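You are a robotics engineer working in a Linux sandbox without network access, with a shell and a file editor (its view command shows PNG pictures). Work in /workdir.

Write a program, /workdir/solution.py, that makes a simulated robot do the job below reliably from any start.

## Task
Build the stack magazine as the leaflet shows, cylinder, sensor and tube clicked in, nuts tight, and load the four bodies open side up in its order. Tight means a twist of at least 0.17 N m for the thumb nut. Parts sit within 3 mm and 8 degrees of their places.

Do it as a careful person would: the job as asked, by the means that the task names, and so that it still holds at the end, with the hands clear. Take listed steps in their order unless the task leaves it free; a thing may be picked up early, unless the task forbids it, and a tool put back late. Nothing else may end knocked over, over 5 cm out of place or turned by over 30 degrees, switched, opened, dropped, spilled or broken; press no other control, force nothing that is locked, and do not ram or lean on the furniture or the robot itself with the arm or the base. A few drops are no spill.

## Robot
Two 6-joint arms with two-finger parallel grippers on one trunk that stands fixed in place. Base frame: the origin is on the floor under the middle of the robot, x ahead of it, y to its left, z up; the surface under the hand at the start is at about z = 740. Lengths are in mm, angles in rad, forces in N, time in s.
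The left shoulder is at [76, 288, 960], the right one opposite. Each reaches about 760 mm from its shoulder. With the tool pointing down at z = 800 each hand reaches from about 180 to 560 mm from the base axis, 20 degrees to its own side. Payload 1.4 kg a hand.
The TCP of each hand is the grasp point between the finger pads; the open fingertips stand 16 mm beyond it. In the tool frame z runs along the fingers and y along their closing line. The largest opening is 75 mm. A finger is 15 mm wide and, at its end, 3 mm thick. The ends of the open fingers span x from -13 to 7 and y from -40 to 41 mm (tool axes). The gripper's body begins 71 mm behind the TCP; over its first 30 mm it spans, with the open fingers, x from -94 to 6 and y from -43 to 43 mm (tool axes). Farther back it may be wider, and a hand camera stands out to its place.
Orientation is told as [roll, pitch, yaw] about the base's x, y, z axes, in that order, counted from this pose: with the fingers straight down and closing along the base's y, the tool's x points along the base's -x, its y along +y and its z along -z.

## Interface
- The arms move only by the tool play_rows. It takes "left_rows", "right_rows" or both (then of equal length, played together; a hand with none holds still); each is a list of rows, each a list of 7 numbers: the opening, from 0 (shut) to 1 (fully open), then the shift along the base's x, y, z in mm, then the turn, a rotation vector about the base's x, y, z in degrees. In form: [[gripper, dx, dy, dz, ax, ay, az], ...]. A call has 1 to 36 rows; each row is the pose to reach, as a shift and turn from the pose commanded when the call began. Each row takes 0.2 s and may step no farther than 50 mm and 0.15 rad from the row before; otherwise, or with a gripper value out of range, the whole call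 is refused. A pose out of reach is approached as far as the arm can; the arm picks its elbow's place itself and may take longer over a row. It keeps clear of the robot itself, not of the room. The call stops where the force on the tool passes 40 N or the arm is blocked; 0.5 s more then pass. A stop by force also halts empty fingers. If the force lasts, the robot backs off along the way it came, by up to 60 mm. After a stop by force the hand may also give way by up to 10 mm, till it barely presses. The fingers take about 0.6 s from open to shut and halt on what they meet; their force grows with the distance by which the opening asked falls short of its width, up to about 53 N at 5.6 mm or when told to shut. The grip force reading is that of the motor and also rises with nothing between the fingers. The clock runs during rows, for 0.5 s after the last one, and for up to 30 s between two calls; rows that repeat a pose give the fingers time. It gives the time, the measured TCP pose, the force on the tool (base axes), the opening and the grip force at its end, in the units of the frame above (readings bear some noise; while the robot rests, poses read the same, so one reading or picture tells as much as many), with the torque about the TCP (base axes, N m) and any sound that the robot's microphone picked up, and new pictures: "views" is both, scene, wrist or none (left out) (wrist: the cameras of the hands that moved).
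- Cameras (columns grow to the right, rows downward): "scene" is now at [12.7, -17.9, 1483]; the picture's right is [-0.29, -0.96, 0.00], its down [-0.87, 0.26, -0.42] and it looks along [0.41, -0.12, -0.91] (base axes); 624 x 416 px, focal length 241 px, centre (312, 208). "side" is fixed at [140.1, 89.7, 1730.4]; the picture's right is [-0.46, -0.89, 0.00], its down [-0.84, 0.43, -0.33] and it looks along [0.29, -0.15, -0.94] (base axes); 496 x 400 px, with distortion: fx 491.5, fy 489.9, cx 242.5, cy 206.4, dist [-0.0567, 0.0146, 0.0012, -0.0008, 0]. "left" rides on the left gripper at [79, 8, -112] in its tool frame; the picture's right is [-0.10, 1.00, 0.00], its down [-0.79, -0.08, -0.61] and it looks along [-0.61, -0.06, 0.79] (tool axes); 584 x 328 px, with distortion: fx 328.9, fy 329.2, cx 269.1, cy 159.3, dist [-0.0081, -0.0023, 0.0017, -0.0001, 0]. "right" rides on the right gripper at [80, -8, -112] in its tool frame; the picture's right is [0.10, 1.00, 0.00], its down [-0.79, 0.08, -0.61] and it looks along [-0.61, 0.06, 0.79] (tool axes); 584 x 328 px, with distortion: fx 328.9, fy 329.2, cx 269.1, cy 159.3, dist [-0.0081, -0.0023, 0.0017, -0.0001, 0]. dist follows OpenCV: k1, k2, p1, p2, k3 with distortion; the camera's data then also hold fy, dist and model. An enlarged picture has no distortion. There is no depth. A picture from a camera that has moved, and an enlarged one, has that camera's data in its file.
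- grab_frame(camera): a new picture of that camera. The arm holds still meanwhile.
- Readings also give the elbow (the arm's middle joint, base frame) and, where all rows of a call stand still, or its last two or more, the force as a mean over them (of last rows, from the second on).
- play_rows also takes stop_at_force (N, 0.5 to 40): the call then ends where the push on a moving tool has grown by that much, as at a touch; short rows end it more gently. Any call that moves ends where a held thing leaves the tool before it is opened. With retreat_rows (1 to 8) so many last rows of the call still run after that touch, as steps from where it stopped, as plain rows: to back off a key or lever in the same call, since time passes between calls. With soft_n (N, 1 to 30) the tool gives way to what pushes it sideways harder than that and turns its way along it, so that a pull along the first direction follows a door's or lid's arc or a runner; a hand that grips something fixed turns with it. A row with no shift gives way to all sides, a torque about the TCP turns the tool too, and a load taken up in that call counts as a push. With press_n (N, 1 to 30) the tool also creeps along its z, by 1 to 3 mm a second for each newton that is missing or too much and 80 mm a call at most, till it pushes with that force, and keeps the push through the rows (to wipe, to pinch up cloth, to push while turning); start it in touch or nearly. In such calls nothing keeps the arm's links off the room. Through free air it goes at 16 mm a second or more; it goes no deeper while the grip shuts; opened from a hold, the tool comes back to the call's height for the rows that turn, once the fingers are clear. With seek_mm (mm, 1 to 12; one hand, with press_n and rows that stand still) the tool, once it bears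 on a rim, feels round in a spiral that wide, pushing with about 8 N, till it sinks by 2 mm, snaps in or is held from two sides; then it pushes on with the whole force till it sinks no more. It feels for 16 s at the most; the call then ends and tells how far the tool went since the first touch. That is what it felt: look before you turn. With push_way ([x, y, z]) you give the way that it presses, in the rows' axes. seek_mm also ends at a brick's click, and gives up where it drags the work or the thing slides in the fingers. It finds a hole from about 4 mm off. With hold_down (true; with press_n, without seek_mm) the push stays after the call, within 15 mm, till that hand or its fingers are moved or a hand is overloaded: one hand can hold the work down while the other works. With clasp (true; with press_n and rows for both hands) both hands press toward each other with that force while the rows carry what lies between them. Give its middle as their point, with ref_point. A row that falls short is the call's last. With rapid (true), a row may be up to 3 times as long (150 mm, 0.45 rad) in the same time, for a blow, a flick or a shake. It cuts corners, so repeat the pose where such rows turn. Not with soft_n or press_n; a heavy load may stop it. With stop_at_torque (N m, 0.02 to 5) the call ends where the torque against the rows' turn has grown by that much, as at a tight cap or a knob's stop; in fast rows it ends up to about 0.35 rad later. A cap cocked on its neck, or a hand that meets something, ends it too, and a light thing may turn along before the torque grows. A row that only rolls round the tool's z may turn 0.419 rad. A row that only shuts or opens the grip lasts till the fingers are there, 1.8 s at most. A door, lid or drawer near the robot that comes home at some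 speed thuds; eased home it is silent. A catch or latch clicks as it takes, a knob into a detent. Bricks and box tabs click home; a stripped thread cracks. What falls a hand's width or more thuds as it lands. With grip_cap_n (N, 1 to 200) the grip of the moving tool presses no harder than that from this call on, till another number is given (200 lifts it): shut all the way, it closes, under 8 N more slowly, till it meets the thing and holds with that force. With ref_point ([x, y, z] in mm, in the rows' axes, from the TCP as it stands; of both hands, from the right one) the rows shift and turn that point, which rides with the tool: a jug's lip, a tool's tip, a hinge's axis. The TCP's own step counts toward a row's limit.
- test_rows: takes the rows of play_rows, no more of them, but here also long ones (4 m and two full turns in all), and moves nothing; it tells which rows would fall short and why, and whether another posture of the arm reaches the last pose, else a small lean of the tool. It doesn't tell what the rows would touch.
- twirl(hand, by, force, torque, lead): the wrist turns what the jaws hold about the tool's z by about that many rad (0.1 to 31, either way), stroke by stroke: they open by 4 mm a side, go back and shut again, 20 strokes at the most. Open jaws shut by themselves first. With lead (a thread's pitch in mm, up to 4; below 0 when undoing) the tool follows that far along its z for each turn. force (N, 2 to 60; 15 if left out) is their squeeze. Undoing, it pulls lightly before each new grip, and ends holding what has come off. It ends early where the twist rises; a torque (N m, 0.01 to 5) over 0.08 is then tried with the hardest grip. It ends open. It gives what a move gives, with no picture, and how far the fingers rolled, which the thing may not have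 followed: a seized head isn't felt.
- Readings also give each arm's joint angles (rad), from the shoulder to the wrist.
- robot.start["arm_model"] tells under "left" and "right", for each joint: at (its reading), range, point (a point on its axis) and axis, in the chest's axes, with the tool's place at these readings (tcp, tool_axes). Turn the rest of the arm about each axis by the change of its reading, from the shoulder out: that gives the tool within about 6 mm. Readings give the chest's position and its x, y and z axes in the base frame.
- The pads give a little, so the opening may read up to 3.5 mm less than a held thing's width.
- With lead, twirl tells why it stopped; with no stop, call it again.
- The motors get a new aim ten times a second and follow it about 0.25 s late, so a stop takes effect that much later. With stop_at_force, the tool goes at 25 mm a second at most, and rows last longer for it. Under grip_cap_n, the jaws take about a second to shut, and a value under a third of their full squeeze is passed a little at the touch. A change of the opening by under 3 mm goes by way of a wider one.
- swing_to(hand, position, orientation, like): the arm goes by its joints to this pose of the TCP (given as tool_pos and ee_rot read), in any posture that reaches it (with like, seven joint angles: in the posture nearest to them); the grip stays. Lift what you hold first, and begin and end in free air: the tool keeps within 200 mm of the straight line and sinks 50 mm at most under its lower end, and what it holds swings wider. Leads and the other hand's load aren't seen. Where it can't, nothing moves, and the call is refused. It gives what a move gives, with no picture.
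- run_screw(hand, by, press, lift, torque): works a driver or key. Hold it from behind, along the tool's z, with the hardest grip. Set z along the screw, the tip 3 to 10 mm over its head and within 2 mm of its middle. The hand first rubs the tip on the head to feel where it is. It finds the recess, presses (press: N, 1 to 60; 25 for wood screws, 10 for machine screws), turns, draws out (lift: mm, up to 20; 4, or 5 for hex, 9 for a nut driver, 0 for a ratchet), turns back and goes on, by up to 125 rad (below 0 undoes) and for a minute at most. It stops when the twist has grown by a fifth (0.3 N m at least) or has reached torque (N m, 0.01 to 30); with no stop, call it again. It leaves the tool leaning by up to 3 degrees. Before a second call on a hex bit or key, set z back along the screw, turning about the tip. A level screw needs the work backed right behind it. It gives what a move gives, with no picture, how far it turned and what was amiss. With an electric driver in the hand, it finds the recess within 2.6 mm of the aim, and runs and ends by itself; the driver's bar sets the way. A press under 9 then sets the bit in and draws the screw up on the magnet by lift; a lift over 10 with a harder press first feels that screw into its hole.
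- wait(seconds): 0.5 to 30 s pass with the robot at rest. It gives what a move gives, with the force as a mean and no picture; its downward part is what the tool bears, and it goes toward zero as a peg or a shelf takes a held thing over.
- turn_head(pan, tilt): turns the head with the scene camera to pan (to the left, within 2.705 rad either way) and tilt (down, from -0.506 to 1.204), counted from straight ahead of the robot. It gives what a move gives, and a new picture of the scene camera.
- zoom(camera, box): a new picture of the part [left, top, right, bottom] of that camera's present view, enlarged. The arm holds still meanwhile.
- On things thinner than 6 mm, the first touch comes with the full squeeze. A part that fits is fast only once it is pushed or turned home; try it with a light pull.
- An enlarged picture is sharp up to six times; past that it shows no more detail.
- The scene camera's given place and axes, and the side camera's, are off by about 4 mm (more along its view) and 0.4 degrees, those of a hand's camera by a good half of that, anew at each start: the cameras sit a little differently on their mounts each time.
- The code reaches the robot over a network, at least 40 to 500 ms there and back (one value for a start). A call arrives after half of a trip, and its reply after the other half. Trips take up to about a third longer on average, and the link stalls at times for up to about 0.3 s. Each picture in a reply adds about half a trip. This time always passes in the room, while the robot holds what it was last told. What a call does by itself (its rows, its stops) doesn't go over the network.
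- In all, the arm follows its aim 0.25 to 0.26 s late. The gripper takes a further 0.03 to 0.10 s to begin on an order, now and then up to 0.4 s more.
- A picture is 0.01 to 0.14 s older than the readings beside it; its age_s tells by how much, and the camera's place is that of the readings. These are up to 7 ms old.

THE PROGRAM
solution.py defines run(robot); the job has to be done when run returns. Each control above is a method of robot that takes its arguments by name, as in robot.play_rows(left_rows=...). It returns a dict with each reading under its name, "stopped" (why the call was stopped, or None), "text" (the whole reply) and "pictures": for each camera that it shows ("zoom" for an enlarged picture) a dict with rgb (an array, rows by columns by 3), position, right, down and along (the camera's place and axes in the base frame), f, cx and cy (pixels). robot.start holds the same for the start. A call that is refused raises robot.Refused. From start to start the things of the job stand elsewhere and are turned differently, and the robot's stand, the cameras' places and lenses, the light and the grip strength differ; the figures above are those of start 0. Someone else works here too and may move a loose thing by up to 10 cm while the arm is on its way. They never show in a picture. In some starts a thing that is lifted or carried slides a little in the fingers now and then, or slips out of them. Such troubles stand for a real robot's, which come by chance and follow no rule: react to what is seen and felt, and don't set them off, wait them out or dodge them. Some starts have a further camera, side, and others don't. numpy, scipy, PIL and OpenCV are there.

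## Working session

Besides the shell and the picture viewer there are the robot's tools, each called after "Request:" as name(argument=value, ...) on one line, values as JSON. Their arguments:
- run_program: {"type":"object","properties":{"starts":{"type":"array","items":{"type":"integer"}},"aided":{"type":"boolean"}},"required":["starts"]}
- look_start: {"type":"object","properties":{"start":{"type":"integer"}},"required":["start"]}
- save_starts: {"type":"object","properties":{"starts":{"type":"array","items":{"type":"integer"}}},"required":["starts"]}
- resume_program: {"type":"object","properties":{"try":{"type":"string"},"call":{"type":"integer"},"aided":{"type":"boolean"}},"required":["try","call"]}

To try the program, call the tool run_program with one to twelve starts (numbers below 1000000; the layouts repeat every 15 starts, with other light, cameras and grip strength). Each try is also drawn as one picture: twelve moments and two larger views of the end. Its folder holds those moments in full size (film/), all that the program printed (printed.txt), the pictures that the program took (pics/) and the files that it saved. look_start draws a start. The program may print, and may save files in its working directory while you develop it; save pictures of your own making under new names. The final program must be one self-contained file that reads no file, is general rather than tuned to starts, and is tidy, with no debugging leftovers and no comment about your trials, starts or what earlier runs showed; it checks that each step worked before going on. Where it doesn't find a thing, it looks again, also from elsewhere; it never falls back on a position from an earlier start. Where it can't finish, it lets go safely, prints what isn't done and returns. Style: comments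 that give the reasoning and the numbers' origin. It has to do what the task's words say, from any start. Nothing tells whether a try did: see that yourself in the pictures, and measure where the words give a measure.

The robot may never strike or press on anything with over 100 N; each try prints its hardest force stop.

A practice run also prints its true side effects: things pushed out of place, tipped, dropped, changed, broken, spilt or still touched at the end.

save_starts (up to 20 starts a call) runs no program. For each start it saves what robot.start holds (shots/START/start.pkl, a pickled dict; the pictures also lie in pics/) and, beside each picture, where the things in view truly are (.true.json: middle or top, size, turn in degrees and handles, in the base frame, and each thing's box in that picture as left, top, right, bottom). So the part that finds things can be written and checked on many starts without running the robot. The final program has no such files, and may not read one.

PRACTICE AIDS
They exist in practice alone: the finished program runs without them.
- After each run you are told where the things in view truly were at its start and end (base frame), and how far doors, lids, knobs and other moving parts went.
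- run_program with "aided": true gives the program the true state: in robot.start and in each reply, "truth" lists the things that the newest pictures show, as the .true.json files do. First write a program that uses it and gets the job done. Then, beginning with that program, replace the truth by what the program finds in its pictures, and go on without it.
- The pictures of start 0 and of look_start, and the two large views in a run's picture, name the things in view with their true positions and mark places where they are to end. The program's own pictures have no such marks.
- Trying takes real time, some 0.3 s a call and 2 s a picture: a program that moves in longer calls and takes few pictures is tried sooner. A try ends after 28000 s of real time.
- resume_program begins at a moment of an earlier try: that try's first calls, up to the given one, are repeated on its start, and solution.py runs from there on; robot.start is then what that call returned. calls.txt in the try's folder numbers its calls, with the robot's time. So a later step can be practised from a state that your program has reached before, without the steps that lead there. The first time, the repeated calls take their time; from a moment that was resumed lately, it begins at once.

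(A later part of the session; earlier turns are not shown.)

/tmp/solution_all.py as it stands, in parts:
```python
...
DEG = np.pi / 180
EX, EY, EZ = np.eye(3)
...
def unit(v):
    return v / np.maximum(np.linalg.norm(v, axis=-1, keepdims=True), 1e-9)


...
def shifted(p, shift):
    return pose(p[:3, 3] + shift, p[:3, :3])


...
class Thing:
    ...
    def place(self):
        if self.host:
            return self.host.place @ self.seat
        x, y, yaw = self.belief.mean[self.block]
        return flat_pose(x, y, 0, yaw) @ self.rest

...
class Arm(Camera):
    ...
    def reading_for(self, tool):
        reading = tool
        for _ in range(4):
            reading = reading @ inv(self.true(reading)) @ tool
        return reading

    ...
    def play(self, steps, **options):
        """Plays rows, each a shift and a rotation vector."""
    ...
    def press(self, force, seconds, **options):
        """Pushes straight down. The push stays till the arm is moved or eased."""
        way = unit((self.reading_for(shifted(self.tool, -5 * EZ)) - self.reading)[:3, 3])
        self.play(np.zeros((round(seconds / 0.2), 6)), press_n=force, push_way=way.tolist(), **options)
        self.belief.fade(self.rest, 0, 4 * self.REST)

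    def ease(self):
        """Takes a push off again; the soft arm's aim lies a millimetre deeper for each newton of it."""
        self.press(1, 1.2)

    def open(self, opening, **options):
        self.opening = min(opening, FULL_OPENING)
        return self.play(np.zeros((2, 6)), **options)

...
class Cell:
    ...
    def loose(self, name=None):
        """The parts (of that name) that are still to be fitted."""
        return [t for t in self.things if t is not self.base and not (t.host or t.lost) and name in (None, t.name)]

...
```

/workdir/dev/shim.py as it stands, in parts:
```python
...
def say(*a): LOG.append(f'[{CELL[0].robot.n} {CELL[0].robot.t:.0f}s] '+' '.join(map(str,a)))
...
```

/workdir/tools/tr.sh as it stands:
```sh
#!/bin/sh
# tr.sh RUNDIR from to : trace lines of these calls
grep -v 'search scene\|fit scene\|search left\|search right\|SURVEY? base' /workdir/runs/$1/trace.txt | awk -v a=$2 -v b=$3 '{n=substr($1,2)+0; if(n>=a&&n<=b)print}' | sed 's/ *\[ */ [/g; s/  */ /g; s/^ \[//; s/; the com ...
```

```bash
cd /workdir; cat dev/shim.py dev/trace.py; cat tools/resume.py tools/build.sh; ls dev; tools/tr.sh runs/054_start94 90 135 200
```

```text
# ======================= development shim (not part of the final program) =======================
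import pickle, time, traceback, io, base64, zlib
np.set_printoptions(suppress=True, precision=2, linewidth=200)
NAMES={'magazine base':'base','pusher block':'pusher','tube bridge':'bridge','feed cylinder':'cylinder','light sensor':'sensor','thumb nut':'nut','stack tube':'tube','wide-bore cylinder body':'body'}
RESUME=None; STOP_AFTER=None; LOG=[]; CELL=[]
def say(*a): LOG.append(f'[{CELL[0].robot.n} {CELL[0].robot.t:.0f}s] '+' '.join(map(str,a)))
def _pack(r):
    r=dict(r); r['pictures']={k:{**p,'rgb':cv2.imencode('.jpg',np.ascontiguousarray(p['rgb']),[cv2.IMWRITE_JPEG_QUALITY,97,cv2.IMWRITE_JPEG_SAMPLING_FACTOR,cv2.IMWRITE_JPEG_SAMPLING_FACTOR_444])[1]} for k,p in r.get('pictures',{}).items()}; return r
class Shim:
    def __init__(s,robot):
        s.r=robot; s.start=robot.start; s.Refused=robot.Refused; s.log=[]; s.truth=robot.start.get('truth'); s.t=0; s.n=RESUME[0] if RESUME else 0; s.marks={}
    def __getattr__(s,name):
        def f(**k):
            try: r=getattr(s.r,name)(**k)
            except s.Refused as e: say("!!!!! REFUSED",e,"<"," ".join(f.name for f in traceback.extract_stack()[-7:-1])); raise
            s.n+=1
            s.log.append((name,k,_pack(r))); s.t=r.get('t',s.t)
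            if r.get('truth'): s.truth=r['truth']
            for key in r:
                if 'out of reach' in key: say('   ~',key[:5],r[key][:150])
            if r.get('heard') or (r.get('stopped') and 'stop_at_torque' not in k): say('   ~',r.get('heard') or '',r.get('stopped') or '')
            return r
        return f
    def save(s):
        pickle.dump((s.start,s.log,s.marks),open("log.pkl","wb")); open('trace.txt','w').write('\n'.join(LOG)+'\n')
def true_of(cell,thing,place=None):
    place=thing.place if place is None else place
    c=[t for t in cell.robot.truth or [] if NAMES.get(t['name'])==thing.name.split()[-1]]
    return min(c,key=lambda t:norm(np.subtract(t['centre'],place[:3,3]))) if c else None
def fmt(p): return f'{p[:3,3].round(1)} yaw {yaw_of(p)/DEG:.1f} tilt {tilt_of(p)/DEG:.1f}'
def tfmt(t): return f"TRUE {t['centre'][:2]} z{t['foot_top_z']} yaw {t['yaw']} tilt {t['tilt']}" if t else ''
def stepf(p): s=pose_step(p); return f'{s[:3].round(1)} {(s[3:]/DEG).round(1)}'
class _P(pickle.Pickler):
    def persistent_id(s,o):
        if isinstance(o,Shim): return ('robot',)
        if isinstance(o,View): return ('view',)
        if isinstance(o,dict) and 'pictures' in o: return ('reply',)
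        if isinstance(o,type) and globals().get(o.__name__) is o: return ('cls',o.__name__)
        if isinstance(o,(Kind,Shape)):
            for n,k in KINDS.items():
                if o is k: return ('kind',n)
                if o is k.shape: return ('shape',n)
def _loads(b,robot):
    class U(pickle.Unpickler):
        def persistent_load(s,p):
            return {'robot':lambda:robot,'view':lambda:None,'reply':lambda:None,'cls':lambda:globals()[p[1]],'kind':lambda:KINDS[p[1]],'shape':lambda:KINDS[p[1]].shape}[p[0]]()
    return U(io.BytesIO(b)).load()
def checkpoint(cell,tag,obj=None):
    f=io.BytesIO(); _P(f).dump((cell,obj)); cell.robot.marks[cell.robot.n]=(tag,f.getvalue())
def restore(robot):
    n,b=RESUME; cell,obj=_loads(zlib.decompress(base64.b64decode(b)),robot)
    for a in cell.arms: a.take(robot.start)
    for c in cell.arms+[cell.head]: c.frame()
    return cell,obj
class Enough(BaseException): pass
def _wrap(name,before=None,after=None,owner=None):
    old=getattr(owner,name) if owner else globals()[name]
    def new(*a,**k):
        s=before and before(*a,**k)
        r=old(*a,**k)
        if after: after(r,s,*a,**k)
        return r
    setattr(owner,name,new) if owner else globals().__setitem__(name,new)
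def _d(m): return f"{m.thing.name}:{m.arm.name[0]} lean {tilt_of(m.thing.place@m.hold@pose(axes=DOWN))/DEG:.0f}/{tilt_of(m.goal@m.hold@pose(axes=DOWN))/DEG:.0f} w{m.width} cost {m.cost:.1f} from {m.thing.place[:2,3].round()} to {m.goal[:2,3].round()} {yaw_of(m.goal)/DEG:.0f}"
def _now(arm,seat): return stepf(pose(axes=seat[:3,:3])@inv(arm.cell.base.place@seat)@arm.tool@arm.grip@pose(axes=seat[:3,:3].T))
def _fit(f,s,cam,views,thing,*a,**k):
    if thing.host and thing.name.endswith('body'): pass
    elif f.support<0.6 or cam.name!='scene' and norm(pose_step(inv(f.guess)@f.place)[:3])>4: say(f'    fit {cam.name} {thing.name} sup {f.support:.2f} innov {stepf(inv(f.guess)@f.place)}')
_wrap('fit',after=_fit,owner=Camera)
_wrap('find_fingers',after=lambda r,s,arm:say('fingers',r,stepf(inv(arm.given_mount)@arm.mount)),owner=Arm)
_wrap('look_at_held',after=lambda f,s,arm,v,d=1:(f.support<0.6 or d==0 or gap(arm.mount@f.place,arm.taken)[0]>3) and say(f'    held {arm.held.name} d{d} sup {f.support:.2f} {stepf(arm.mount@f.place@inv(arm.taken))} w {arm.width}'),owner=Arm)
_wrap('miss_of',after=lambda h,s,arm,place:say('    at',_now(arm,place),'F',arm.reply[arm.name+'_wrist_force']))
_wrap('line_up',lambda arm,*a:arm.cell.robot.n,lambda r,n,arm,base,seat,*a:say('    lined in',arm.cell.robot.n-n,_now(arm,seat)))
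_wrap('turn_nut',after=lambda t,s,arm,nut,turns,**o:(arm.reply['stopped'] or not o) and say(f'    nut h {nut.seat[2,3]:.2f} rows {len(turns)} twist {t} {(arm.reply["stopped"] or "")[:30]}'))
_wrap('search',after=lambda r,s,scene,thing,rest:r[0]>0.55 and say(f'  search {scene.camera.name} {thing.name} {r[0]:.2f}',fmt(r[1])))
_wrap('learn_room',after=lambda r,s,scene:say('room',CELL[0].table_front,CELL[0].wall,fmt(CELL[0].easel[0][1]),[x.name[0] for x in CELL[0].seats[7:]]))
_wrap('plan_step',lambda cell,seat:checkpoint(cell,'plan '+seat.name),lambda r,s,cell,seat:say('=====' if r[1] else '-- stop',_d(r[0])))
_wrap('plan_drag',lambda cell:checkpoint(cell,'plan drag'),lambda r,s,cell:say('-- drag',r and _d(r),'base',fmt(cell.base.place),tfmt(true_of(cell,cell.base))))
_wrap('plan_aside',after=lambda r,s,*a:say('-- aside',_d(r)))
_wrap('take',lambda arm,*a:arm.cell.robot.n,lambda r,n,arm,thing,*a:say('  took',thing.name,'in',arm.cell.robot.n-n,'w',arm.width,'gf',arm.reply[arm.name+'_gripper_force']))
_wrap('seated',after=lambda r,s,arm,thing,*a:thing.name!='nut' and say('  seated',stepf(inv(thing.seat)@r[0]),f'{r[1]:.2f}',tfmt(true_of(arm.cell,thing))))
_wrap('find_window',lambda c,t:t.place,lambda r,p,c,t:say('  window',stepf(inv(p)@t.place)))
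_wrap('let_go',lambda arm:checkpoint(arm.cell,'let go') if arm.name=='left' else 0)
_wrap('confirm_top',lambda cell:checkpoint(cell,'confirm body'))
_wrap('centre_lowest',lambda cell:checkpoint(cell,'centre'))
_wrap('find_body',after=lambda r,s,arm,body,*a:say('  body',f'{r[0]:.2f}',r[1],'base',fmt(body.host.place),tfmt(true_of(arm.cell,body))))
_wrap('lift_out',lambda arm,seat,h:say('  lift out',arm.held.name,arm.width,tfmt(true_of(arm.cell,arm.held))),lambda r,s,arm,seat,h:say('  out',[tfmt(t) for t in arm.cell.robot.truth or [] if 'body' in t['name'] or 'stack' in t['name']]))
_wrap('plan_turn',lambda cell,t:checkpoint(cell,'turn'),lambda r,s,cell,t:say('-- turn',_d(r),'tilt',round(tilt_of(t.place)/DEG),'->',round(tilt_of(r.goal)/DEG),tfmt(true_of(cell,t))))
_wrap('put',lambda arm,g:arm.held,lambda r,t,arm,g:say('  put',fmt(t.place),tfmt(true_of(arm.cell,t))))
_wrap('poke',after=lambda r,s,cell:say('  poke',r[0].name,stepf(r[1])))
_wrap('tighten',lambda arm,yaws,nut:checkpoint(arm.cell,'tighten'))
_wrap('inspect',after=lambda r,s,cell,t:say('  inspect',t.name,'LOST'*t.lost,fmt(t.place),tfmt(true_of(cell,t))))
_wrap('set_aside',lambda arm:say('  set aside',arm.held.name))
_wrap('reach_nut',after=lambda r,s,cell,nut,h:say('  nut arm',r[0].name,[len(arc_round(a,nut)) for a in cell.arms]))
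_wrap('push_to_stop',after=lambda r,s,arm:say('    pushed to',stepf(inv(arm.cell.base.place)@arm.tool@arm.grip),arm.reply[arm.name+'_wrist_force']))
_wrap('ease',after=lambda r,s,arm:say('    eased',arm.reply[arm.name+'_wrist_force']),owner=Arm)
_trouble=Trouble.__init__
def _tr(self,msg):
    _trouble(self,msg); say('!!!!! TROUBLE',msg,'<',' '.join(f.name for f in traceback.extract_stack()[-6:-1]))
Trouble.__init__=_tr
_Cell=Cell.__init__
def _ci(self,robot):
    CELL[:]=[self]
    if not RESUME: _Cell(self,robot)
    if RESUME:
        old,_=restore(robot); self.jammed=False; self.__dict__.update(old.__dict__)
        for c in self.arms+[self.head]: c.cell=self
        if 'fixtures' in self.__dict__: self.easel=self.__dict__.pop('fixtures')[:1]
        for s,n in zip(self.seats,seats_for(['purple','yellow','teal','purple'])): s.spins,s.holds,s.costs=n.spins,n.holds,n.costs
        Arm.find_fingers=lambda arm:True
Cell.__init__=_ci
_survey=survey
def survey(cell,*a,**k):
    if RESUME and not hasattr(survey,'once'): survey.once=1; return
    _survey(cell,*a,**k)
    for t in cell.things:
        q=true_of(cell,t)
        if not t.host and (t.lost or q and (norm(np.subtract(q['centre'][:2],t.corners.mean(0)[:2]))>22 or abs(q['tilt']-tilt_of(t.place)/DEG)>10)): say('  SURVEY?',t.name,'LOST'*t.lost,fmt(t.place),tfmt(q))
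    if STOP_AFTER=='survey':
        find_window(cell,cell.loose('sensor')[0])
        for t in cell.things: say('  =',t.name,'LOST'*t.lost,fmt(t.place),tfmt(true_of(cell,t)))
        raise Enough
_run=run
def run(robot):
    robot=Shim(robot)
    try: _run(robot)
    except Enough: pass
    except Exception: print(traceback.format_exc()[-900:]); LOG.append(traceback.format_exc())
    robot.save(); print('calls',robot.n,'t',robot.t)
import sys,glob,pickle,zlib,base64
d='/workdir/runs/'+sys.argv[1]; m=pickle.load(open(d+'/log.pkl','rb'))[2]
if len(sys.argv)<3: print({k:v[0] for k,v in m.items()}); sys.exit()
c=int(sys.argv[2]); open('/workdir/dev/state.py','w').write(f'RESUME=({c},{base64.b64encode(zlib.compress(m[c][1]))!r})\n'); print(d,'call',c,m[c][0])
#!/bin/sh
# build.sh [extra files] -> solution.py
cd /workdir; cat src/[0-9]*.py "$@" > solution.py; python3 -m py_compile solution.py
e_drop.py
e_jam.py
e_pull.py
e_shake.py
e_stop8.py
e_trunk.py
e_tube.py
e_wig.py
force_poke.py
mosaics.pkl
shim.py
state.py
stop.py
trace.py
tumble.pygrep: /workdir/runs/runs/054_start94/trace.txt: No such file or directory
```

```bash
cd /workdir; tools/tr.sh 054_start94 75 135 220; echo; for r in 045_start81 032_start49 052_start83 052_start87 032_start56; do echo == $r; grep -n -A22 "===== cylinder" runs/$r/trace.txt | cut -c1-190 | head -40; done
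```

```text
75 247s] held pusher d0 sup 0.97 [0.5 0. 0.1] [-0.2 0.1 0.3] w 31.7
78 252s] put [564.2 180.2 740. ] yaw -120.3 tilt 0.0 
78 252s] ===== pusher:l lean 15/15 w33 cost 1.1 from [564. 180.] to [451. 59.] -74
83 267s] took pusher in 5 w 31.9 gf 52.8
85 271s] held pusher d0 sup 1.00 [0.4 0.1 -0.4] [0.2 0.1 0. ] w 31.9
86 275s] lined in 1 [0.7 0.2 -1.3] [-0.1 0. 0.1]
88 281s] at [0.2 0.1 -0. ] [0.2 -0.2 0.1] F [-1.1, 1.3, 7.2]
89 284s] eased [-1.7, 1.9, 3.8]
93 291s] pushed to [3.6 0.9 13.5] [0.2 0.7 0.1] [1.7, -0.2, 3.9]
95 294s] seated [0. -0.2 1.2] [-0.1 -0.5 -0. ] 0.99 
95 294s] ===== cylinder:l lean 10/10 w22 cost 0.9 from [539. 300.] to [468. -1.] -74
99 309s] took cylinder in 4 w 21.5 gf 53.3
101 313s] held cylinder d0 sup 0.83 [-1. -0. -0.8] [-0.1 0.1 -0.2] w 21.5
103 322s] lined in 2 [-0.2 0.2 0.8] [-0. 0. 0.3]
105 327s] at [0.7 0.5 0.7] [-0.1 0.2 -0.1] F [1.0, -2.0, 8.1]
106 330s] at [0.7 0.5 0.7] [-0.1 0.2 -0.1] F [-0.9, -0.4, 13.6]
107 334s] at [0.8 0.5 0.7] [0.2 -0.1 -0.1] F [0.1, 0.0, 21.2]
108 337s] fit left base sup 0.75 innov [-3.4 -1.8 -6.4] [-0.5 0.4 0.1]
108 337s] at [0.8 0.5 0.5] [0.1 0.2 -0.1] F [-3.4, 2.5, 28.7]
109 340s] eased [-5.3, 3.6, 3.3]
110 342s] at [1.1 0.5 2.9] [0. -0.2 -0.1] F [-3.0, 1.2, -0.2]
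112 344s] held cylinder d0 sup 0.90 [-1. -0.1 -0.8] [0.1 0.1 -0.2] w 21.5
116 361s] lined in 4 [0.1 -0.3 0.6] [0.1 0.1 0. ]
118 366s] at [0.8 0.3 0.8] [0.1 0. 0.1] F [-1.4, 1.9, 7.4]
119 369s] at [0.8 0.3 0.8] [0.2 -0. 0.1] F [3.5, -1.8, 12.5]
120 373s] at [0.8 0.3 0.7] [0.2 0. 0.1] F [-3.0, 2.3, 20.1]
121 376s] fit left base sup 0.77 innov [-3.3 -2.3 -6.3] [-0.5 0.4 0. ]
121 376s] at [0.8 0.3 0.6] [0.2 0.2 0.1] F [-2.7, 1.4, 28.6]
122 379s] eased [3.8, -2.8, 4.9]
123 380s] at [0.6 0.2 1. ] [0.2 -0.1 0.1] F [0.7, -1.4, 0.0]
125 383s] held cylinder d0 sup 0.90 [-1. -0.1 -0.8] [0.1 0.2 -0.2] w 21.5
128 396s] lined in 3 [-0.5 -0.3 -0.2] [-0.1 0.1 -0. ]
130 400s] at [1. 0.1 0.9] [0.2 -0.2 0. ] F [2.1, -1.4, 7.9]
131 404s] at [1. 0.1 0.9] [0.2 -0.2 0. ] F [2.6, -1.4, 14.6]
132 407s] at [1. 0.2 0.8] [0.2 -0.2 0.1] F [0.4, 0.5, 21.1]
133 410s] fit left base sup 0.76 innov [-2.6 -2. -6. ] [-0.5 0.4 -0. ]
133 410s] at [1. 0.2 0.6] [0.1 0. 0.1] F [-3.2, 1.7, 29.9]
134 413s] eased [-6.0, 3.5, 3.7]
135 415s] at [1.2 0.4 1.8] [0.1 -0.3 0.1] F [-3.0, 2.4, -0.6]

== 045_start81
56:[89 275s] ===== cylinder:l lean 15/15 w22 cost 0.9 from [516. 329.] to [453.  -2.] -78
57-[92 281s]   took cylinder in 3 w 21.0 gf 59.6
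58-[94 286s]     held cylinder d1 sup 0.85 [-0.1 -0.  -0.1] [-0.   0.6 -0.3] w 21.0
59-[100 310s]     lined in 6 [-0.8  0.8 -0.5] [-0.   0.1 -0.2]
60-[102 316s]     at [ 0.6  0.4 -0.3] [ 0.1 -0.  -0.2] F [2.0, -0.9, 8.0]
61-[103 319s]     at [ 0.7  0.4 -0.4] [ 0.1 -0.  -0.1] F [-0.3, -0.3, 13.4]
62-[104 322s]     at [ 0.8  0.3 -0.5] [ 0.1 -0.1 -0.1] F [-1.0, 0.3, 20.2]
63-[105 326s]     fit left base sup 0.94 innov [-3.2 -2.8 -6.3] [-0.4  0.1  0.1]
64-[105 326s]     at [ 1.3  0.2 -0.7] [0.1 0.1 0. ] F [-0.9, 1.1, 30.0]
65-[106 328s]     eased [-3.7, 2.9, 4.1]
66-[107 329s]     at [0.7 0.3 0.4] [-0.  -0.3  0.1] F [0.5, 0.5, 0.5]
67-[109 333s]   seated [0.4 0.3 0.6] [-0.   0.1  0.1] 0.85 TRUE [450.0, -2.0] z[759.0, 791.0] yaw -78.0 tilt 0
68-[110 336s]   window [-0.   0.2  0. ] [0. 0. 0.]
69-[110 336s] ===== sensor:l lean 15/15 w24 cost 0.8 from [ 367. -120.] to [464. 166.] -78
70-[113 344s]   took sensor in 3 w 23.3 gf 59.6
71-[115 349s]     held sensor d1 sup 0.91 [-0.1  0.1  0.3] [ 0.1 -2.1  0. ] w 23.3
72-[118 361s]     lined in 3 [-0.1 -0.   0.6] [-0.1 -0.1  0.3]
73-[120 366s]    ~ snap 
74-[121 368s]     eased [-1.4, 0.6, 4.4]
75-[123 372s]   seated [-0.  -0.6  0.4] [ 0.5 -0.2  0. ] 0.90 TRUE [460.0, 167.0] z[748.0, 790.0] yaw -78.0 tilt 0
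76-[123 372s] ===== bridge:l lean 0/0 w56 cost 0.2 from [391. 303.] to [430. 104.] -78
77-[127 385s]   took bridge in 4 w 55.8 gf 59.5
78-[129 390s]     held bridge d1 sup 0.86 [-0.7 -0.  -0.3] [-0.   0.4  0.1] w 55.8
== 032_start49
118:[150 491s] ===== cylinder:l lean 5/5 w22 cost 1.2 from [530. 240.] to [459. -32.] -63
119-[154 504s]   took cylinder in 4 w 21.4 gf 52.7
120-[156 508s]     held cylinder d1 sup 0.88 [-0.6  0.  -0.1] [ 0.   0.3 -0.6] w 21.4
121-[159 522s]     lined in 3 [-0.5  0.8  1.1] [ 0.2 -0.1  0. ]
122-[161 527s]     at [ 0.8  0.6 -0. ] [ 0.1 -0.1  0.1] F [2.9, -2.8, 8.4]
123-[162 531s]     at [ 0.8  0.6 -0.1] [ 0.2 -0.1  0.2] F [-2.7, 2.8, 13.1]
124-[163 535s]     at [ 0.8  0.6 -0.2] [ 0.2 -0.   0.2] F [-3.3, 1.6, 20.3]
125-[164 539s]     fit left base sup 0.71 innov [-3.1 -1.1 -6.2] [-0.3  0.4 -0. ]
126-[164 539s]     at [ 0.8  0.6 -0.4] [0.3 0.1 0.2] F [0.7, 0.4, 29.8]
127-[165 541s]     fit left base sup 0.56 innov [-2.9  0.2 -0.8] [0.  0.  0.1]
128-[165 541s]     at [ 2.8 -0.6 -3.6] [0.1 0.1 0. ] F [-0.7, 2.6, 25.2]
129-[167 545s]   seated [-0.2  0.4  1.6] [-0.1  0.7 -0.1] 0.85 TRUE [460.0, -38.0] z[759.0, 791.0] yaw -64.0 tilt 0
130-[168 549s]   window [ 0.3 -0.2  0. ] [ 0.  0. -0.]
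131-[168 549s] -- stop sensor:l lean 35/35 w24 cost 6.2 from [680. 160.] to [530. 240.] 160
132-[173 567s]   took sensor in 5 w 22.8 gf 53.6
133-[176 576s]     held sensor d1 sup 0.93 [-0.6  0.   0.6] [-0. -1. -0.] w 22.8
134-[179 582s] ===== sensor:l lean 0/0 w24 cost 0.3 from [531. 242.] to [427. 133.] -64
135-[184 602s]   took sensor in 5 w 23.2 gf 53.0
136-[186 608s]     held sensor d1 sup 0.89 [-0.5 -0.   0.4] [ 0.  -1.3  0. ] w 23.2
137-[187 613s]     lined in 1 [ 0.1 -0.5 -1. ] [0.2 0.3 0. ]
138-[189 618s]    ~ snap 
139-[191 622s]   seated [-0.1 -0.3  0.4] [ 0.3  0.  -0.1] 0.86 TRUE [428.0, 128.0] z[748.0, 790.0] yaw -64.0 tilt 0
140-[191 622s] ===== bridge:l lean 5/5 w56 cost 0.8 from [429. 391.] to [409.  65.] 116
== 052_start83
46:[66 259s] ===== cylinder:l lean 15/15 w22 cost 1.3 from [404. 188.] to [468. -71.] -52
47-[72 280s]   took cylinder in 6 w 21.5 gf 54.2
48-[74 285s]     held cylinder d0 sup 0.90 [-0.5 -0.  -0.3] [-0.  -0.1  0.1] w 21.5
49-[79 307s]     lined in 5 [0.8 0.  1.4] [ 0.1 -0.2 -0.1]
50-[81 312s]     at [1.2 0.1 0.5] [ 0.2 -0.3 -0.1] F [-3.3, 0.8, 6.7]
51-[82 316s]     at [1.2 0.1 0.5] [ 0.2 -0.3 -0.1] F [1.3, -2.6, 12.3]
52-[83 319s]     at [1.2 0.1 0.5] [ 0.1 -0.4 -0.1] F [0.1, -0.1, 20.9]
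53-[84 323s]     fit left base sup 0.90 innov [-3.5 -1.1 -6.5] [-0.1  0.5  0.1]
54-[84 323s]     at [1.3 0.1 0.3] [ 0.1 -0.3 -0.2] F [-3.8, 3.1, 29.4]
55-[85 326s]     eased [-3.3, 3.6, 5.2]
56-[86 327s]     at [1.2 0.2 1.9] [ 0.1 -0.3 -0.1] F [-4.5, 3.6, -0.3]
57-[88 330s]     held cylinder d0 sup 0.92 [-0.5 -0.  -0.3] [ 0.  -0.1  0.1] w 21.5
58-[90 339s]     lined in 2 [-0.3  0.6 -1.4] [ 0.1  0.2 -0.1]
59-[92 344s]     at [1.2 0.3 0.3] [ 0.   0.1 -0.1] F [2.8, -2.8, 7.7]
60-[93 348s]     at [1.2 0.3 0.3] [ 0.1  0.  -0.1] F [-3.3, 2.3, 11.8]
61-[94 352s]     at [1.2 0.3 0.4] [ 0.1 -0.1 -0.1] F [0.2, 0.0, 20.4]
62-[95 355s]     fit left base sup 0.89 innov [-3.2  0.2 -6.8] [-0.1  0.5  0.1]
63-[95 355s]     at [1.2 0.3 0.3] [ 0.  -0.1 -0.1] F [-4.6, 3.6, 29.0]
64-[96 358s]     eased [-6.4, 5.9, 4.8]
65-[97 360s]     at [1.2 0.3 1.3] [-0.  -0.2 -0.1] F [-4.6, 1.8, -0.3]
66-[99 362s]     held cylinder d0 sup 0.93 [-0.6 -0.1 -0.2] [ 0.  -0.1  0.1] w 21.5
67-[103 380s]     lined in 4 [ 0.8 -0.4 -1.2] [ 0.2 -0.  -0. ]
68-[105 385s]     at [ 0.8 -0.4  0.4] [ 0.2 -0.   0. ] F [1.8, -2.0, 9.0]
== 052_start87
85:[95 378s] ===== cylinder:l lean 15/15 w22 cost 1.4 from [485. 270.] to [476. -67.] -46
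86-[99 390s]   took cylinder in 4 w 21.0 gf 57.8
87-[101 396s]     held cylinder d0 sup 0.90 [-0.8 -0.  -0.4] [ 0.   0.5 -0. ] w 21.0
88-[102 402s]     lined in 1 [0.1 0.4 0.5] [0.1 0.1 0. ]
89-[104 408s]     at [ 0.4 -0.1  0.8] [ 0.  -0.2 -0.1] F [1.8, -2.0, 7.9]
90-[105 412s]     at [ 0.5 -0.1  0.8] [-0.1 -0.3 -0. ] F [-1.9, 2.8, 12.1]
91-[106 416s]     at [ 0.5 -0.1  0.8] [-0.1 -0.5 -0. ] F [-0.8, 0.1, 21.2]
92-[107 420s]     fit left base sup 0.78 innov [-3.3  0.4 -6.5] [-0.   0.7  0. ]
93-[107 420s]     at [ 0.5 -0.1  0.7] [-0.2 -0.4 -0. ] F [-4.6, 4.4, 29.2]
94-[108 423s]     eased [-5.4, 4.6, 4.3]
95-[109 425s]     at [ 0.7 -0.   1.1] [-0.2 -0.3 -0.1] F [-0.4, 0.5, 0.3]
96-[111 428s]     held cylinder d0 sup 0.91 [-1.  -0.1 -0.3] [ 0.1  0.5 -0.1] w 21.0
97-[114 443s]     lined in 3 [0.7 0.4 1.4] [ 0.1 -0.  -0. ]
98-[116 449s]     at [1.  0.3 0.8] [ 0.1 -0.3 -0.1] F [3.0, -3.2, 6.9]
99-[117 452s]     at [1.  0.3 0.7] [ 0.1 -0.2 -0.1] F [0.3, -0.8, 12.5]
100-[118 456s]     at [1.1 0.3 0.7] [ 0.  -0.3 -0. ] F [-3.3, 3.5, 19.4]
101-[119 460s]     fit left base sup 0.77 innov [-2.5 -0.7 -6.4] [ 0.   0.5 -0.1]
102-[119 460s]     at [1.1 0.3 0.6] [-0.  -0.3 -0. ] F [-3.8, 3.9, 28.8]
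103-[120 463s]     eased [0.9, -1.5, 4.2]
104-[121 465s]     at [0.8 0.4 0.8] [-0.1 -0.1 -0. ] F [2.5, -1.8, -1.2]
105-[123 470s]   seated [-0.5  0.3  1. ] [-0.   0.1 -0.1] 0.69 
106-[124 473s]   window [-0.1 -0.   0. ] [0.  0.  0.2]
107-[124 473s] ===== sensor:l lean 5/5 w24 cost 0.5 from [296. -66.] to [395.  82.] -46
== 032_start56
116:[110 368s] ===== cylinder:l lean 20/20 w22 cost 1.6 from [622. 370.] to [489. 180.] 44
117-[115 385s]   took cylinder in 5 w 21.2 gf 49.6
118-[117 390s]     held cylinder d1 sup 0.93 [-0.5 -0.1 -0.3] [ 0.  -0.   0.1] w 21.2
119-[120 404s]     lined in 3 [-0.   0.4 -0.5] [0.3 0.1 0.1]
120-[122 410s]     at [ 0.1 -0.3  5.8] [-0.1  0.5  0. ] F [-0.6, 0.3, 7.0]
121-[123 412s]     at [ 0.6 -0.4  6.1] [-0.1 -0.1  0. ] F [-2.7, 0.5, 0.0]
122-[125 414s]     held cylinder d1 sup 0.95 [-0.1 -0.  -0. ] [ 0.   0.3 -0. ] w 21.2
123-[126 420s]     lined in 1 [0.1 0.1 1.7] [-0.1  0.3  0.2]
124-[128 426s]     at [ 0.8 -0.5  6.1] [-0.1  0.1 -0.3] F [-0.5, -0.3, 6.9]
125-[129 428s]     at [ 0.6 -0.   6.5] [-0.1 -0.2 -0.2] F [2.6, -0.4, -0.3]
126-[131 430s]     held cylinder d1 sup 0.92 [-0.  0.  0.] [ 0.   0.1 -0.1] w 21.2
127-[133 440s]     lined in 2 [-0.2 -0.2 -0.6] [-0.3 -0.  -0.1]
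128-[135 446s]     at [ 0.7 -0.7  6.2] [-0.3  0.2 -0.2] F [-1.9, 0.9, 8.9]
129-[136 448s]     at [ 0.8 -0.5  6.4] [-0.3 -0.1 -0.2] F [0.6, 0.3, 0.4]
130-[138 450s]     held cylinder d1 sup 0.92 [ 0.  -0.  -0.1] [0.  0.1 0. ] w 21.2
131-[139 456s]     lined in 1 [-0.1 -0.1  2.1] [-0.2 -0.1 -0. ]
132-[141 462s]     at [-0.8 -1.   6.4] [-0.2  0.3 -0. ] F [-2.7, 1.1, 7.1]
133-[142 464s]     at [-0.3 -1.1  6.3] [-0.2 -0.1 -0.1] F [-0.2, 0.3, 1.6]
134-[144 466s]     held cylinder d1 sup 0.90 [-0.1  0.   0. ] [-0.   0.1 -0. ] w 21.2
135-[146 476s]     lined in 2 [ 0.2 -0.1 -0.3] [-0.1  0.   0. ]
136-[148 482s]     at [ 0.3 -0.   6.3] [-0.2  0.3  0. ] F [1.8, -0.9, 8.7]
137-[149 484s]     at [0.6 0.  6.4] [-0.2 -0.1  0. ] F [-0.5, 1.2, -0.2]
138-[151 486s]     held cylinder d1 sup 0.94 [-0. -0.  0.] [ 0.  0. -0.] w 21.2
```

```bash
cd /workdir; sed -n 100,108p runs/054_start94/calls.txt | cut -c1-330; cat dev/e_pull.py | head -40; cat src/88_stack.py
```

```text
100 313.0 s play_rows
101 313.2 s zoom
102 317.6 s play_rows
103 321.6 s play_rows
104 324.0 s play_rows
105 326.7 s play_rows
106 330.1 s play_rows
107 333.6 s play_rows
108 337.4 s play_rows
class Enough(BaseException): pass
def work(cell,attempt):
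    base=cell.base; body=cell.stack[0]; tube=cell.seats[6].part
    def state(tag):
        cell.robot.grab_frame(camera=arm.name); t=true_of(cell,body); b=true_of(cell,tube)
        say('>>>',tag,tfmt(t),'tube',tfmt(b),'base',true_of(cell,base)['yaw'],arm.reply[arm.name+'_wrist_force'],arm.reply[arm.name+'_moment'],arm.width,arm.reply['stopped'])
    grips=Grips([((0,0,50),EY,48,0)],rises=(0,))
    places=tube.place@tube.kind.spins
    costs=[grips.rate(a,places,cell.relief())-6*np.minimum(a.slack(places[:,None]@grips.tools),0.5) for a in cell.arms]
    h,j,k=np.unravel_index(np.argmin(costs),np.shape(costs)); arm=cell.arms[h]
    hold=tube.kind.spins[j]@grips.tools[k]
    say('hold',arm.name,stepf(hold),np.min(costs))
    take(arm,tube,hold,48); arm.held=None
    state('taken')
    axis=pose(tube.place[:3,3])
    def turn(a):
        t0=arm.tool
        try: arm.follow([axis@flat_pose(0,0,0,x*DEG)@inv(axis)@t0 for x in np.linspace(0,a,6)[1:]],pace=15)
        except Trouble: pass
        state(('turn',a))
    if TURN: turn(20); turn(-40); turn(20)
    for k in range(8):
        arm.follow([shifted(arm.tool,(4 if k<6 else 15)*EZ)],pace=2); state(('up',k))
    raise Enough
TURN=True


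# ---------------------------------------------------------------------------
# Loading the bodies.
# ---------------------------------------------------------------------------

STACK_FOOT = pose((-45, 0, 12.5))  # on the channel's floor, under the tube
BRIDGE_EDGE, BRIDGE_BOTTOM = -73.0, 38.0  # the bridge's x toward the channel's open end, and its z


def drop_in(arm, seat, place):
    """Lowers the held body 10 mm into the tube, which is as far as the fingers allow, and lets it fall.

    The first one has to pass between the channel's walls, with 1.3 mm a side to spare. It is tried
    anew, with less and less strictness, till it hangs right over their middle.
    """
    base, drift = arm.cell.base, np.zeros(3)
    arm.travel(base.place @ shifted(place, (seat.depth + 12) * EZ) @ inv(arm.grip), look=True)
    for attempt in range(8):
        check_grip(arm)
        sight(arm, base)
        aim = line_up(arm, base, shifted(place, (seat.depth + 3) * EZ), np.zeros((1, 3)), seat.play)
        arm.follow([aim, shifted(aim, -(seat.depth + 3) * EZ - base.place[:3, :3] @ drift)], pace=1.5, look=True)
        miss = miss_of(arm, place)
        if (np.abs(miss) < ((4, 4, 4) if arm.cell.stack else (1.2 + 0.2 * attempt, 0.35 + 0.1 * attempt, 4))).all():
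            return arm.drop()
        drift[:2] += np.clip(miss[:2], -1, 1) / (attempt + 2)
        arm.follow([shifted(aim, 5 * EZ)], pace=3, look=True)
    raise Trouble(f"the {arm.held.name} doesn't go into the tube")


def find_body(arm, body, guesses, shift):
    """Measures a body in a close picture, trying each of these poses on the base, which may be off
    by shift. Gives the support of the best fit, and the body's position on the base by it."""
    base, seat = body.host, body.seat
    sight(arm, base)
    view = arm.close_up(apply(inv(arm.eye(arm.view)[0]) @ base.place @ guesses[0], body.shape.corners), 14)
    found = []
    for body.seat in guesses:
        fit = arm.fit(view, body, spread(shift, 1 * DEG), doubt=5)
        found.append((fit.support, (inv(base.place) @ arm.eye(view)[0] @ fit.place)[:3, 3]))
    body.seat = seat
    return best_match(found)


def confirm_top(cell):
    """Checks, by a look down the tube, that the newest body has dropped onto the ones before it.
    Its size in the picture tells how high it is. Tells if it was seen, as the first one may not be."""
    body, below, too_high = cell.stack[-1], len(cell.stack) - 1, 0
    body.seat = shifted(STACK_FOOT, 25 * below * EZ)
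    guesses = [shifted(body.seat, height * EZ) for height in range(0, 105 - 25 * below, 12)][::-1]
    for _ in range(3):
        rim = apply(cell.base.place @ STACK_FOOT, 114 * EZ)
        arm = look_from(cell, rim + np.array([(0, 0, 0), *(10 * spokes(EZ, 8)), *(20 * spokes(EZ, 8))]) + 170 * EZ, rim)
        support, position = find_body(arm, body, guesses, (1.5, 1.5, 5))
        if support > LEAST_SUPPORT and abs(position[2] - body.seat[2, 3]) < 8:
            return True
        too_high += support > LEAST_SUPPORT and abs(position[2] - BRIDGE_BOTTOM) < 10
        arm.mishaps.append(arm.tool)
    cell.jammed = not below and too_high > 1
    if below or cell.jammed:
        raise Trouble(f"the {body.name} hasn't dropped to its place")
    return False


def lift_out(arm, seat, height):
    """Draws the gripped part up out of its seat, whose step is then to be done anew, and sets it on the table."""
    thing = arm.held
    thing.lay(shifted(thing.kind.landing(thing.place), TABLE_Z * EZ), 5, 10 * DEG)
    thing.suspect, seat.part, seat.done = True, None, False
    arm.follow([shifted(arm.tool, height * EZ)], pace=2)
    set_aside(arm)


def unjam(cell):
    """The first body has caught on a wall of the channel and hangs askew in the bridge. Neither
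    shaking nor a push frees it, so the tube, whose catch gives at about 5 N, comes off again, and
    the fingers take the body out by the 5 mm that stand over the bridge."""
    base, (tube_seat, seat) = cell.base, cell.seats[6:8]
    if tube_seat.part:
        move = plan_move(cell, tube_seat.part, alike(tube_seat.part))
        if not move:
            raise Trouble("no hand can get at the tube")
        take(move.arm, move.thing, move.hold, move.width)
        lift_out(move.arm, tube_seat, 30)
    body = seat.part
    body.seat = shifted(STACK_FOOT, 20 * EZ)
    # It leans across the channel, so the fingers close along it.
    holds = [flat_pose(*STACK_FOOT[:2, 3], BRIDGE_TOP + 6.8, yaw) @ pose(-DOWN @ PAD, DOWN) for yaw in (-90 * DEG, 90 * DEG)]
    arm, hold = max(itertools.product(cell.arms, holds), key=lambda way: way[0].slack(base.place @ way[1]))
    arm.opening = 54
    arm.travel(arm.raised(base.place @ hold, 30), look=True)
    for height in (10, 2, 0):
        sight(arm, base)
        arm.settle(shifted(base.place @ hold, height * EZ))
    arm.open(0)
    cell.jammed = False
    if arm.width < 30:
        leave(arm, 45)  # it has dropped by itself
        return
    arm.held, arm.grip = body, inv(arm.tool) @ body.place
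    lift_out(arm, seat, 28)


def find_lowest(cell):
    """Measures the lowest body, by a look under the bridge from the channel's open end. Gives how
    far it lies from the tube's axis toward that end; None if it isn't seen."""
    base, body = cell.base, cell.stack[0]
    eyes = [(-65 - far * np.cos(angle * DEG), far * np.sin(angle * DEG), 185)
            for angle in (0, -15, 15, -30, 30, -45) for far in (150, 120, 190)]
    for _ in range(3):
        arm = look_from(cell, apply(base.place, eyes), apply(base.place, (-65, 0, 20)))
        support, position = find_body(arm, body, [shifted(STACK_FOOT, -out * EX) for out in (0, 6, 12)], (3, 0.7, 0.3))
        if support > LEAST_SUPPORT and position[0] < STACK_FOOT[0, 3] + 3.5:  # the pusher stands beyond that
            body.seat = pose((*position[:2], STACK_FOOT[2, 3]))
            return STACK_FOOT[0, 3] - position[0]
        arm.mishaps.append(arm.tool)
    return None


def poke(cell):
    """The arm, and its tool's pose on the base, whose shut fingers best reach under the bridge to
    touch a body that stands in its place."""
    angles = list(itertools.product(range(-30, 31, 15), range(-60, -29, 5), range(0, 360, 15)))
    tools = np.array([pose(axes=axes @ DOWN) for axes in Rotation.from_euler("ZYZ", angles, degrees=True).as_matrix()])
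    groups, tips = cached_points(0), apply(tools, cached_points(0)[0])
    middle = 16 * tools[:, :3, 2]  # of the fingers' ends
    tips -= middle[:, None]
    ahead = (tips[..., 0] + np.sqrt(np.maximum(20 ** 2 - tips[..., 1] ** 2, 0))).max(1)
    tools[:, :3, 3] = STACK_FOOT[:3, 3] - middle - np.outer(ahead, EX) + np.outer(4 - tips[..., 2].min(1), EZ)
    x, _, z = np.moveaxis(apply(tools, np.vstack(groups)), -1, 0)
    room = np.maximum(BRIDGE_EDGE - x, BRIDGE_BOTTOM - z).min(1)
    ends, starts = cell.base.place @ tools, cell.base.place @ pose(-18 * EX) @ tools
    free = (cell.relief().clearance(starts, groups) > 0) & (room > 0.5)
    costs = [np.where(free & (np.minimum(arm.slack(ends), arm.slack(starts)) > SEAT_SLACK),
                      arm.dislike(starts) + 0.06 / np.abs(arm.slack(ends)) - np.minimum(room, 4) / 4, np.inf)
             for arm in cell.arms]
    if np.min(costs) == np.inf:
        raise Trouble("no hand gets under the bridge")
    hand, best = np.unravel_index(np.argmin(costs), np.shape(costs))
    return cell.arms[hand], tools[best]


def centre_lowest(cell):
    """Nothing holds the lowest body toward the channel's open end, and its fall may have sent it
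    some way there. If so, it is pushed back under the tube. Tells if it was seen in its place."""
    base = cell.base
    for _ in range(4):
        out = find_lowest(cell)
        if out is None or out < 2:
            return out is not None
        arm, end = poke(cell)
        start, arm.opening = pose(-18 * EX) @ end, 0
        arm.travel(arm.raised(base.place @ start, 25), look=True)
        sight(arm, base)
        arm.settle(shifted(base.place @ start, 6 * EZ))
        sight(arm, base)
        arm.follow([base.place @ start, base.place @ end], pace=1.5)
        arm.follow([base.place @ start, arm.raised(base.place @ start, 40)], pace=6)
    raise Trouble("the lowest body doesn't get under the tube")
```

```bash
cd /workdir; python3 tools/resume.py 054_start94 95; cat > dev/e_cyl.py <<'E'
def work(cell,attempt):
    base=cell.base; arm=cell.arms[0]; arm.opening=0
    cyl=cell.loose('cylinder')[0]
    def state(tag):
        r=cell.robot.grab_frame(camera=arm.name)
        t=[t for t in cell.robot.truth if t['name'] in('feed cylinder','pusher block','magazine base')]
        say('>>>',tag,[(q['centre'],q['foot_top_z'],q['yaw'],q['tilt']) for q in t],arm.reply['left_wrist_force'],arm.reply['left_tool_pos'],arm.reply.get('heard'))
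    state('start')
    say(str([t for t in cell.robot.truth if t['name'] in('feed cylinder',)]))
    R=base.place[:3,:3]
    way=unit((arm.reading_for(shifted(arm.tool,-5*EZ))-arm.reading)[:3,3])
    def wig(tag,steps,force=8):
        arm.play([np.r_[R@s[:3],R@s[3:]*DEG] for s in np.array(steps,float)],press_n=force,push_way=way.tolist())
        state(tag)
        if arm.clicked: raise Enough
    arm.clicked=False
    def line(d,n=8): return [np.multiply(d,k/n) for k in range(1,n+1)]+[d]*3+[np.multiply(d,k/n) for k in range(n-1,-1,-1)]
    wig('-x',line([-7,0,0,0,0,0]))
    wig('-y',line([0,-7,0,0,0,0]))
    wig('+y',line([0,7,0,0,0,0]))
    wig('rx',line([0,0,0,5,0,0]))
    wig('-rx',line([0,0,0,-5,0,0]))
    wig('ry',line([0,0,0,0,5,0]))
    wig('-ry',line([0,0,0,0,-5,0]))
    arm.ease(); arm.open(30); state('open')
    arm.open(0); state('shut'); arm.press(8,2); state('pressed')
    raise Enough
E
tools/build.sh dev/shim.py dev/state.py dev/e_cyl.py dev/trace.py
```

```text
/workdir/runs/054_start94 call 95 plan cylinder
```

Request:
resume_program(try="054_start94", call=105, aided=true)

```text
start 94: the program ran to its end; ended at 368 s after 25 calls; force stops 0; side effects: mg base is still touched; mg cylinder is still touched; picture: runs/055_start94/film.png
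truly, at the start (base frame, mm): magazine base middle [571.0, -11.0, 771.0], turned -99.0 degrees; pusher block middle [719.0, 284.0, 751.0], turned -75.0 degrees; tube bridge middle [427.0, 42.0, 747.0], turned 10.0 degrees; wide-bore cylinder body middle [426.0, -154.0, 752.0], turned 1.0 degrees; wide-bore cylinder body middle [369.0, -83.0, 752.0], turned 146.0 degrees; wide-bore cylinder body middle [667.0, -191.0, 752.0], turned 147.0 degrees; wide-bore cylinder body middle [423.0, -225.0, 752.0], turned 133.0 degrees; feed cylinder middle [494.0, 232.0, 756.0], turned 174.0 degrees; light sensor middle [681.0, 152.0, 761.0], turned 77.0 degrees; thumb nut middle [430.0, -101.0, 746.0], turned 86.0 degrees; thumb nut middle [449.0, 308.0, 746.0], turned 156.0 degrees; stack tube middle [534.0, -330.0, 782.0], turned 79.0 degrees
truly, at the end (base frame, mm): magazine base middle [450.0, 66.0, 771.0], turned -74.0 degrees; pusher block middle [453.0, 62.0, 763.0], turned -74.0 degrees; tube bridge middle [439.0, 392.0, 747.0], turned 100.0 degrees; wide-bore cylinder body middle [426.0, -154.0, 752.0], turned 1.0 degrees; wide-bore cylinder body middle [369.0, -83.0, 752.0], turned 146.0 degrees; wide-bore cylinder body middle [667.0, -191.0, 752.0], turned 147.0 degrees; wide-bore cylinder body middle [423.0, -225.0, 752.0], turned 133.0 degrees; feed cylinder middle [469.0, 4.0, 775.0], turned -74.0 degrees; light sensor middle [681.0, 152.0, 761.0], turned 77.0 degrees; thumb nut middle [388.0, 273.0, 746.0], turned 173.0 degrees; thumb nut middle [449.0, 308.0, 746.0], turned 156.0 degrees; stack tube middle [534.0, -330.0, 782.0], turned 79.0 degrees; magazine leaflet middle [854.0, -67.0, 873.0], turned -86.0 degrees
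calls 120 t 367.4
```

```bash
cd /workdir; cat runs/055_start94/trace.txt | cut -c1-420; python3 - <<'E'
import pickle
s,log,m=pickle.load(open('/workdir/runs/055_start94/log.pkl','rb'))
for n,k,r in log:
    if n=='play_rows': print(r['text'][:900]); print('--'); break
E
```

```text
[99 0s] >>> start [([450.0, 66.0, 771.0], [740.0, 803.0], -74.0, 0), ([452.0, 62.0, 763.0], [752.0, 774.0], -74.0, 0), ([469.0, 4.0, 776.0], [760.0, 793.0], -74.0, 1)] [1.6, -2.7, 8.3] [460.6, 23.1, 781.8] None
[99 0s] [{'name': 'feed cylinder', 'centre': [469.0, 4.0, 776.0], 'size': [95.0, 22.0, 32.0], 'yaw': -74.0, 'tilt': 1, 'foot_top_z': [760.0, 793.0]}]
[101 332s] >>> -x [([450.0, 66.0, 771.0], [740.0, 803.0], -74.0, 0), ([452.0, 62.0, 763.0], [752.0, 774.0], -74.0, 0), ([469.0, 4.0, 776.0], [760.0, 793.0], -74.0, 0)] [-2.3, 1.3, 10.3] [460.4, 22.9, 781.3] None
[103 337s] >>> -y [([450.0, 66.0, 771.0], [740.0, 803.0], -74.0, 0), ([452.0, 62.0, 763.0], [752.0, 774.0], -74.0, 0), ([469.0, 4.0, 776.0], [760.0, 793.0], -74.0, 1)] [-4.6, 1.9, 8.4] [461.1, 23.9, 781.4] None
[105 341s] >>> +y [([450.0, 66.0, 771.0], [740.0, 803.0], -74.0, 0), ([452.0, 62.0, 763.0], [752.0, 774.0], -74.0, 0), ([469.0, 4.0, 776.0], [760.0, 793.0], -74.0, 0)] [2.8, -2.4, 9.3] [460.8, 23.4, 781.5] None
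[107 346s] >>> rx [([450.0, 66.0, 771.0], [740.0, 803.0], -74.0, 0), ([452.0, 62.0, 763.0], [752.0, 774.0], -74.0, 0), ([468.0, 4.0, 776.0], [760.0, 793.0], -74.0, 1)] [-3.5, 2.9, 7.8] [460.8, 23.9, 781.4] None
[109 351s] >>> -rx [([450.0, 66.0, 771.0], [740.0, 803.0], -74.0, 0), ([453.0, 62.0, 763.0], [752.0, 774.0], -74.0, 0), ([468.0, 4.0, 776.0], [760.0, 793.0], -74.0, 0)] [1.7, -1.6, 10.3] [460.7, 23.6, 781.3] None
[111 355s] >>> ry [([450.0, 66.0, 771.0], [740.0, 803.0], -74.0, 0), ([453.0, 62.0, 763.0], [752.0, 774.0], -74.0, 0), ([468.0, 4.0, 777.0], [759.0, 795.0], -74.0, 2)] [3.0, -1.7, 10.7] [460.8, 23.7, 781.4] None
[113 360s] >>> -ry [([450.0, 66.0, 771.0], [740.0, 803.0], -74.0, 0), ([453.0, 62.0, 763.0], [752.0, 774.0], -74.0, 0), ([468.0, 4.0, 777.0], [759.0, 795.0], -74.0, 3)] [-4.0, 2.5, 7.9] [460.6, 23.1, 781.5] None
[114 362s]     eased [2.2, -1.4, 4.2]
[116 363s] >>> open [([450.0, 66.0, 771.0], [740.0, 803.0], -74.0, 0), ([453.0, 62.0, 763.0], [752.0, 774.0], -74.0, 0), ([469.0, 4.0, 775.0], [759.0, 791.0], -74.0, 0)] [-4.8, 2.9, 2.9] [460.9, 22.9, 782.5] None
[118 365s] >>> shut [([450.0, 66.0, 771.0], [740.0, 803.0], -74.0, 0), ([453.0, 62.0, 763.0], [752.0, 774.0], -74.0, 0), ([469.0, 4.0, 775.0], [759.0, 791.0], -74.0, 0)] [-3.2, 2.4, 3.0] [461.3, 22.9, 782.4] None
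[120 367s] >>> pressed [([450.0, 66.0, 771.0], [740.0, 803.0], -74.0, 0), ([453.0, 62.0, 763.0], [752.0, 774.0], -74.0, 0), ([469.0, 4.0, 775.0], [759.0, 791.0], -74.0, 0)] [1.1, -2.1, 10.5] [460.7, 22.7, 781.1] None
t: 332.0
left_tool_pos: [460.4, 22.9, 781.3]
left_ee_rot: [-0.029, -0.201, -1.257]
left_wrist_force: [-2.3, 1.3, 10.3]
left_moment: [0.11, -0.03, 0.0]
left_gripper_width: 21.3
left_gripper_force: 53.1
left_joint angles: [0.609, 1.023, 0.0, 1.075, 0.901, 1.426, -0.639]
left_elbow: [261.7, 158.5, 1097.2]
right_tool_pos: [227.7, -402.8, 984.6]
right_ee_rot: [-0.021, 0.131, -0.538]
right_wrist_force: [0.2, -0.2, 1.1]
right_moment: [0.0, -0.02, -0.02]
right_gripper_width: 74.9
right_gripper_force: 0.1
right_joint angles: [-0.534, -0.002, 0.0, 1.841, 1.435, 1.592, 0.003]
right_elbow: [74.1, -306.7, 1225.6]
left joints allow a turn about the tool's z of: [1.396, -2.793]
chest position: [-0.3, -0.1, 960.0]
chest axes: [[1.0, 0.0, 0.0002], [0.0, 1.0, 0.0], [-0.0002, 0.0, 1.0]]
head pan, tilt: [-0.002, 0.902]
--
```

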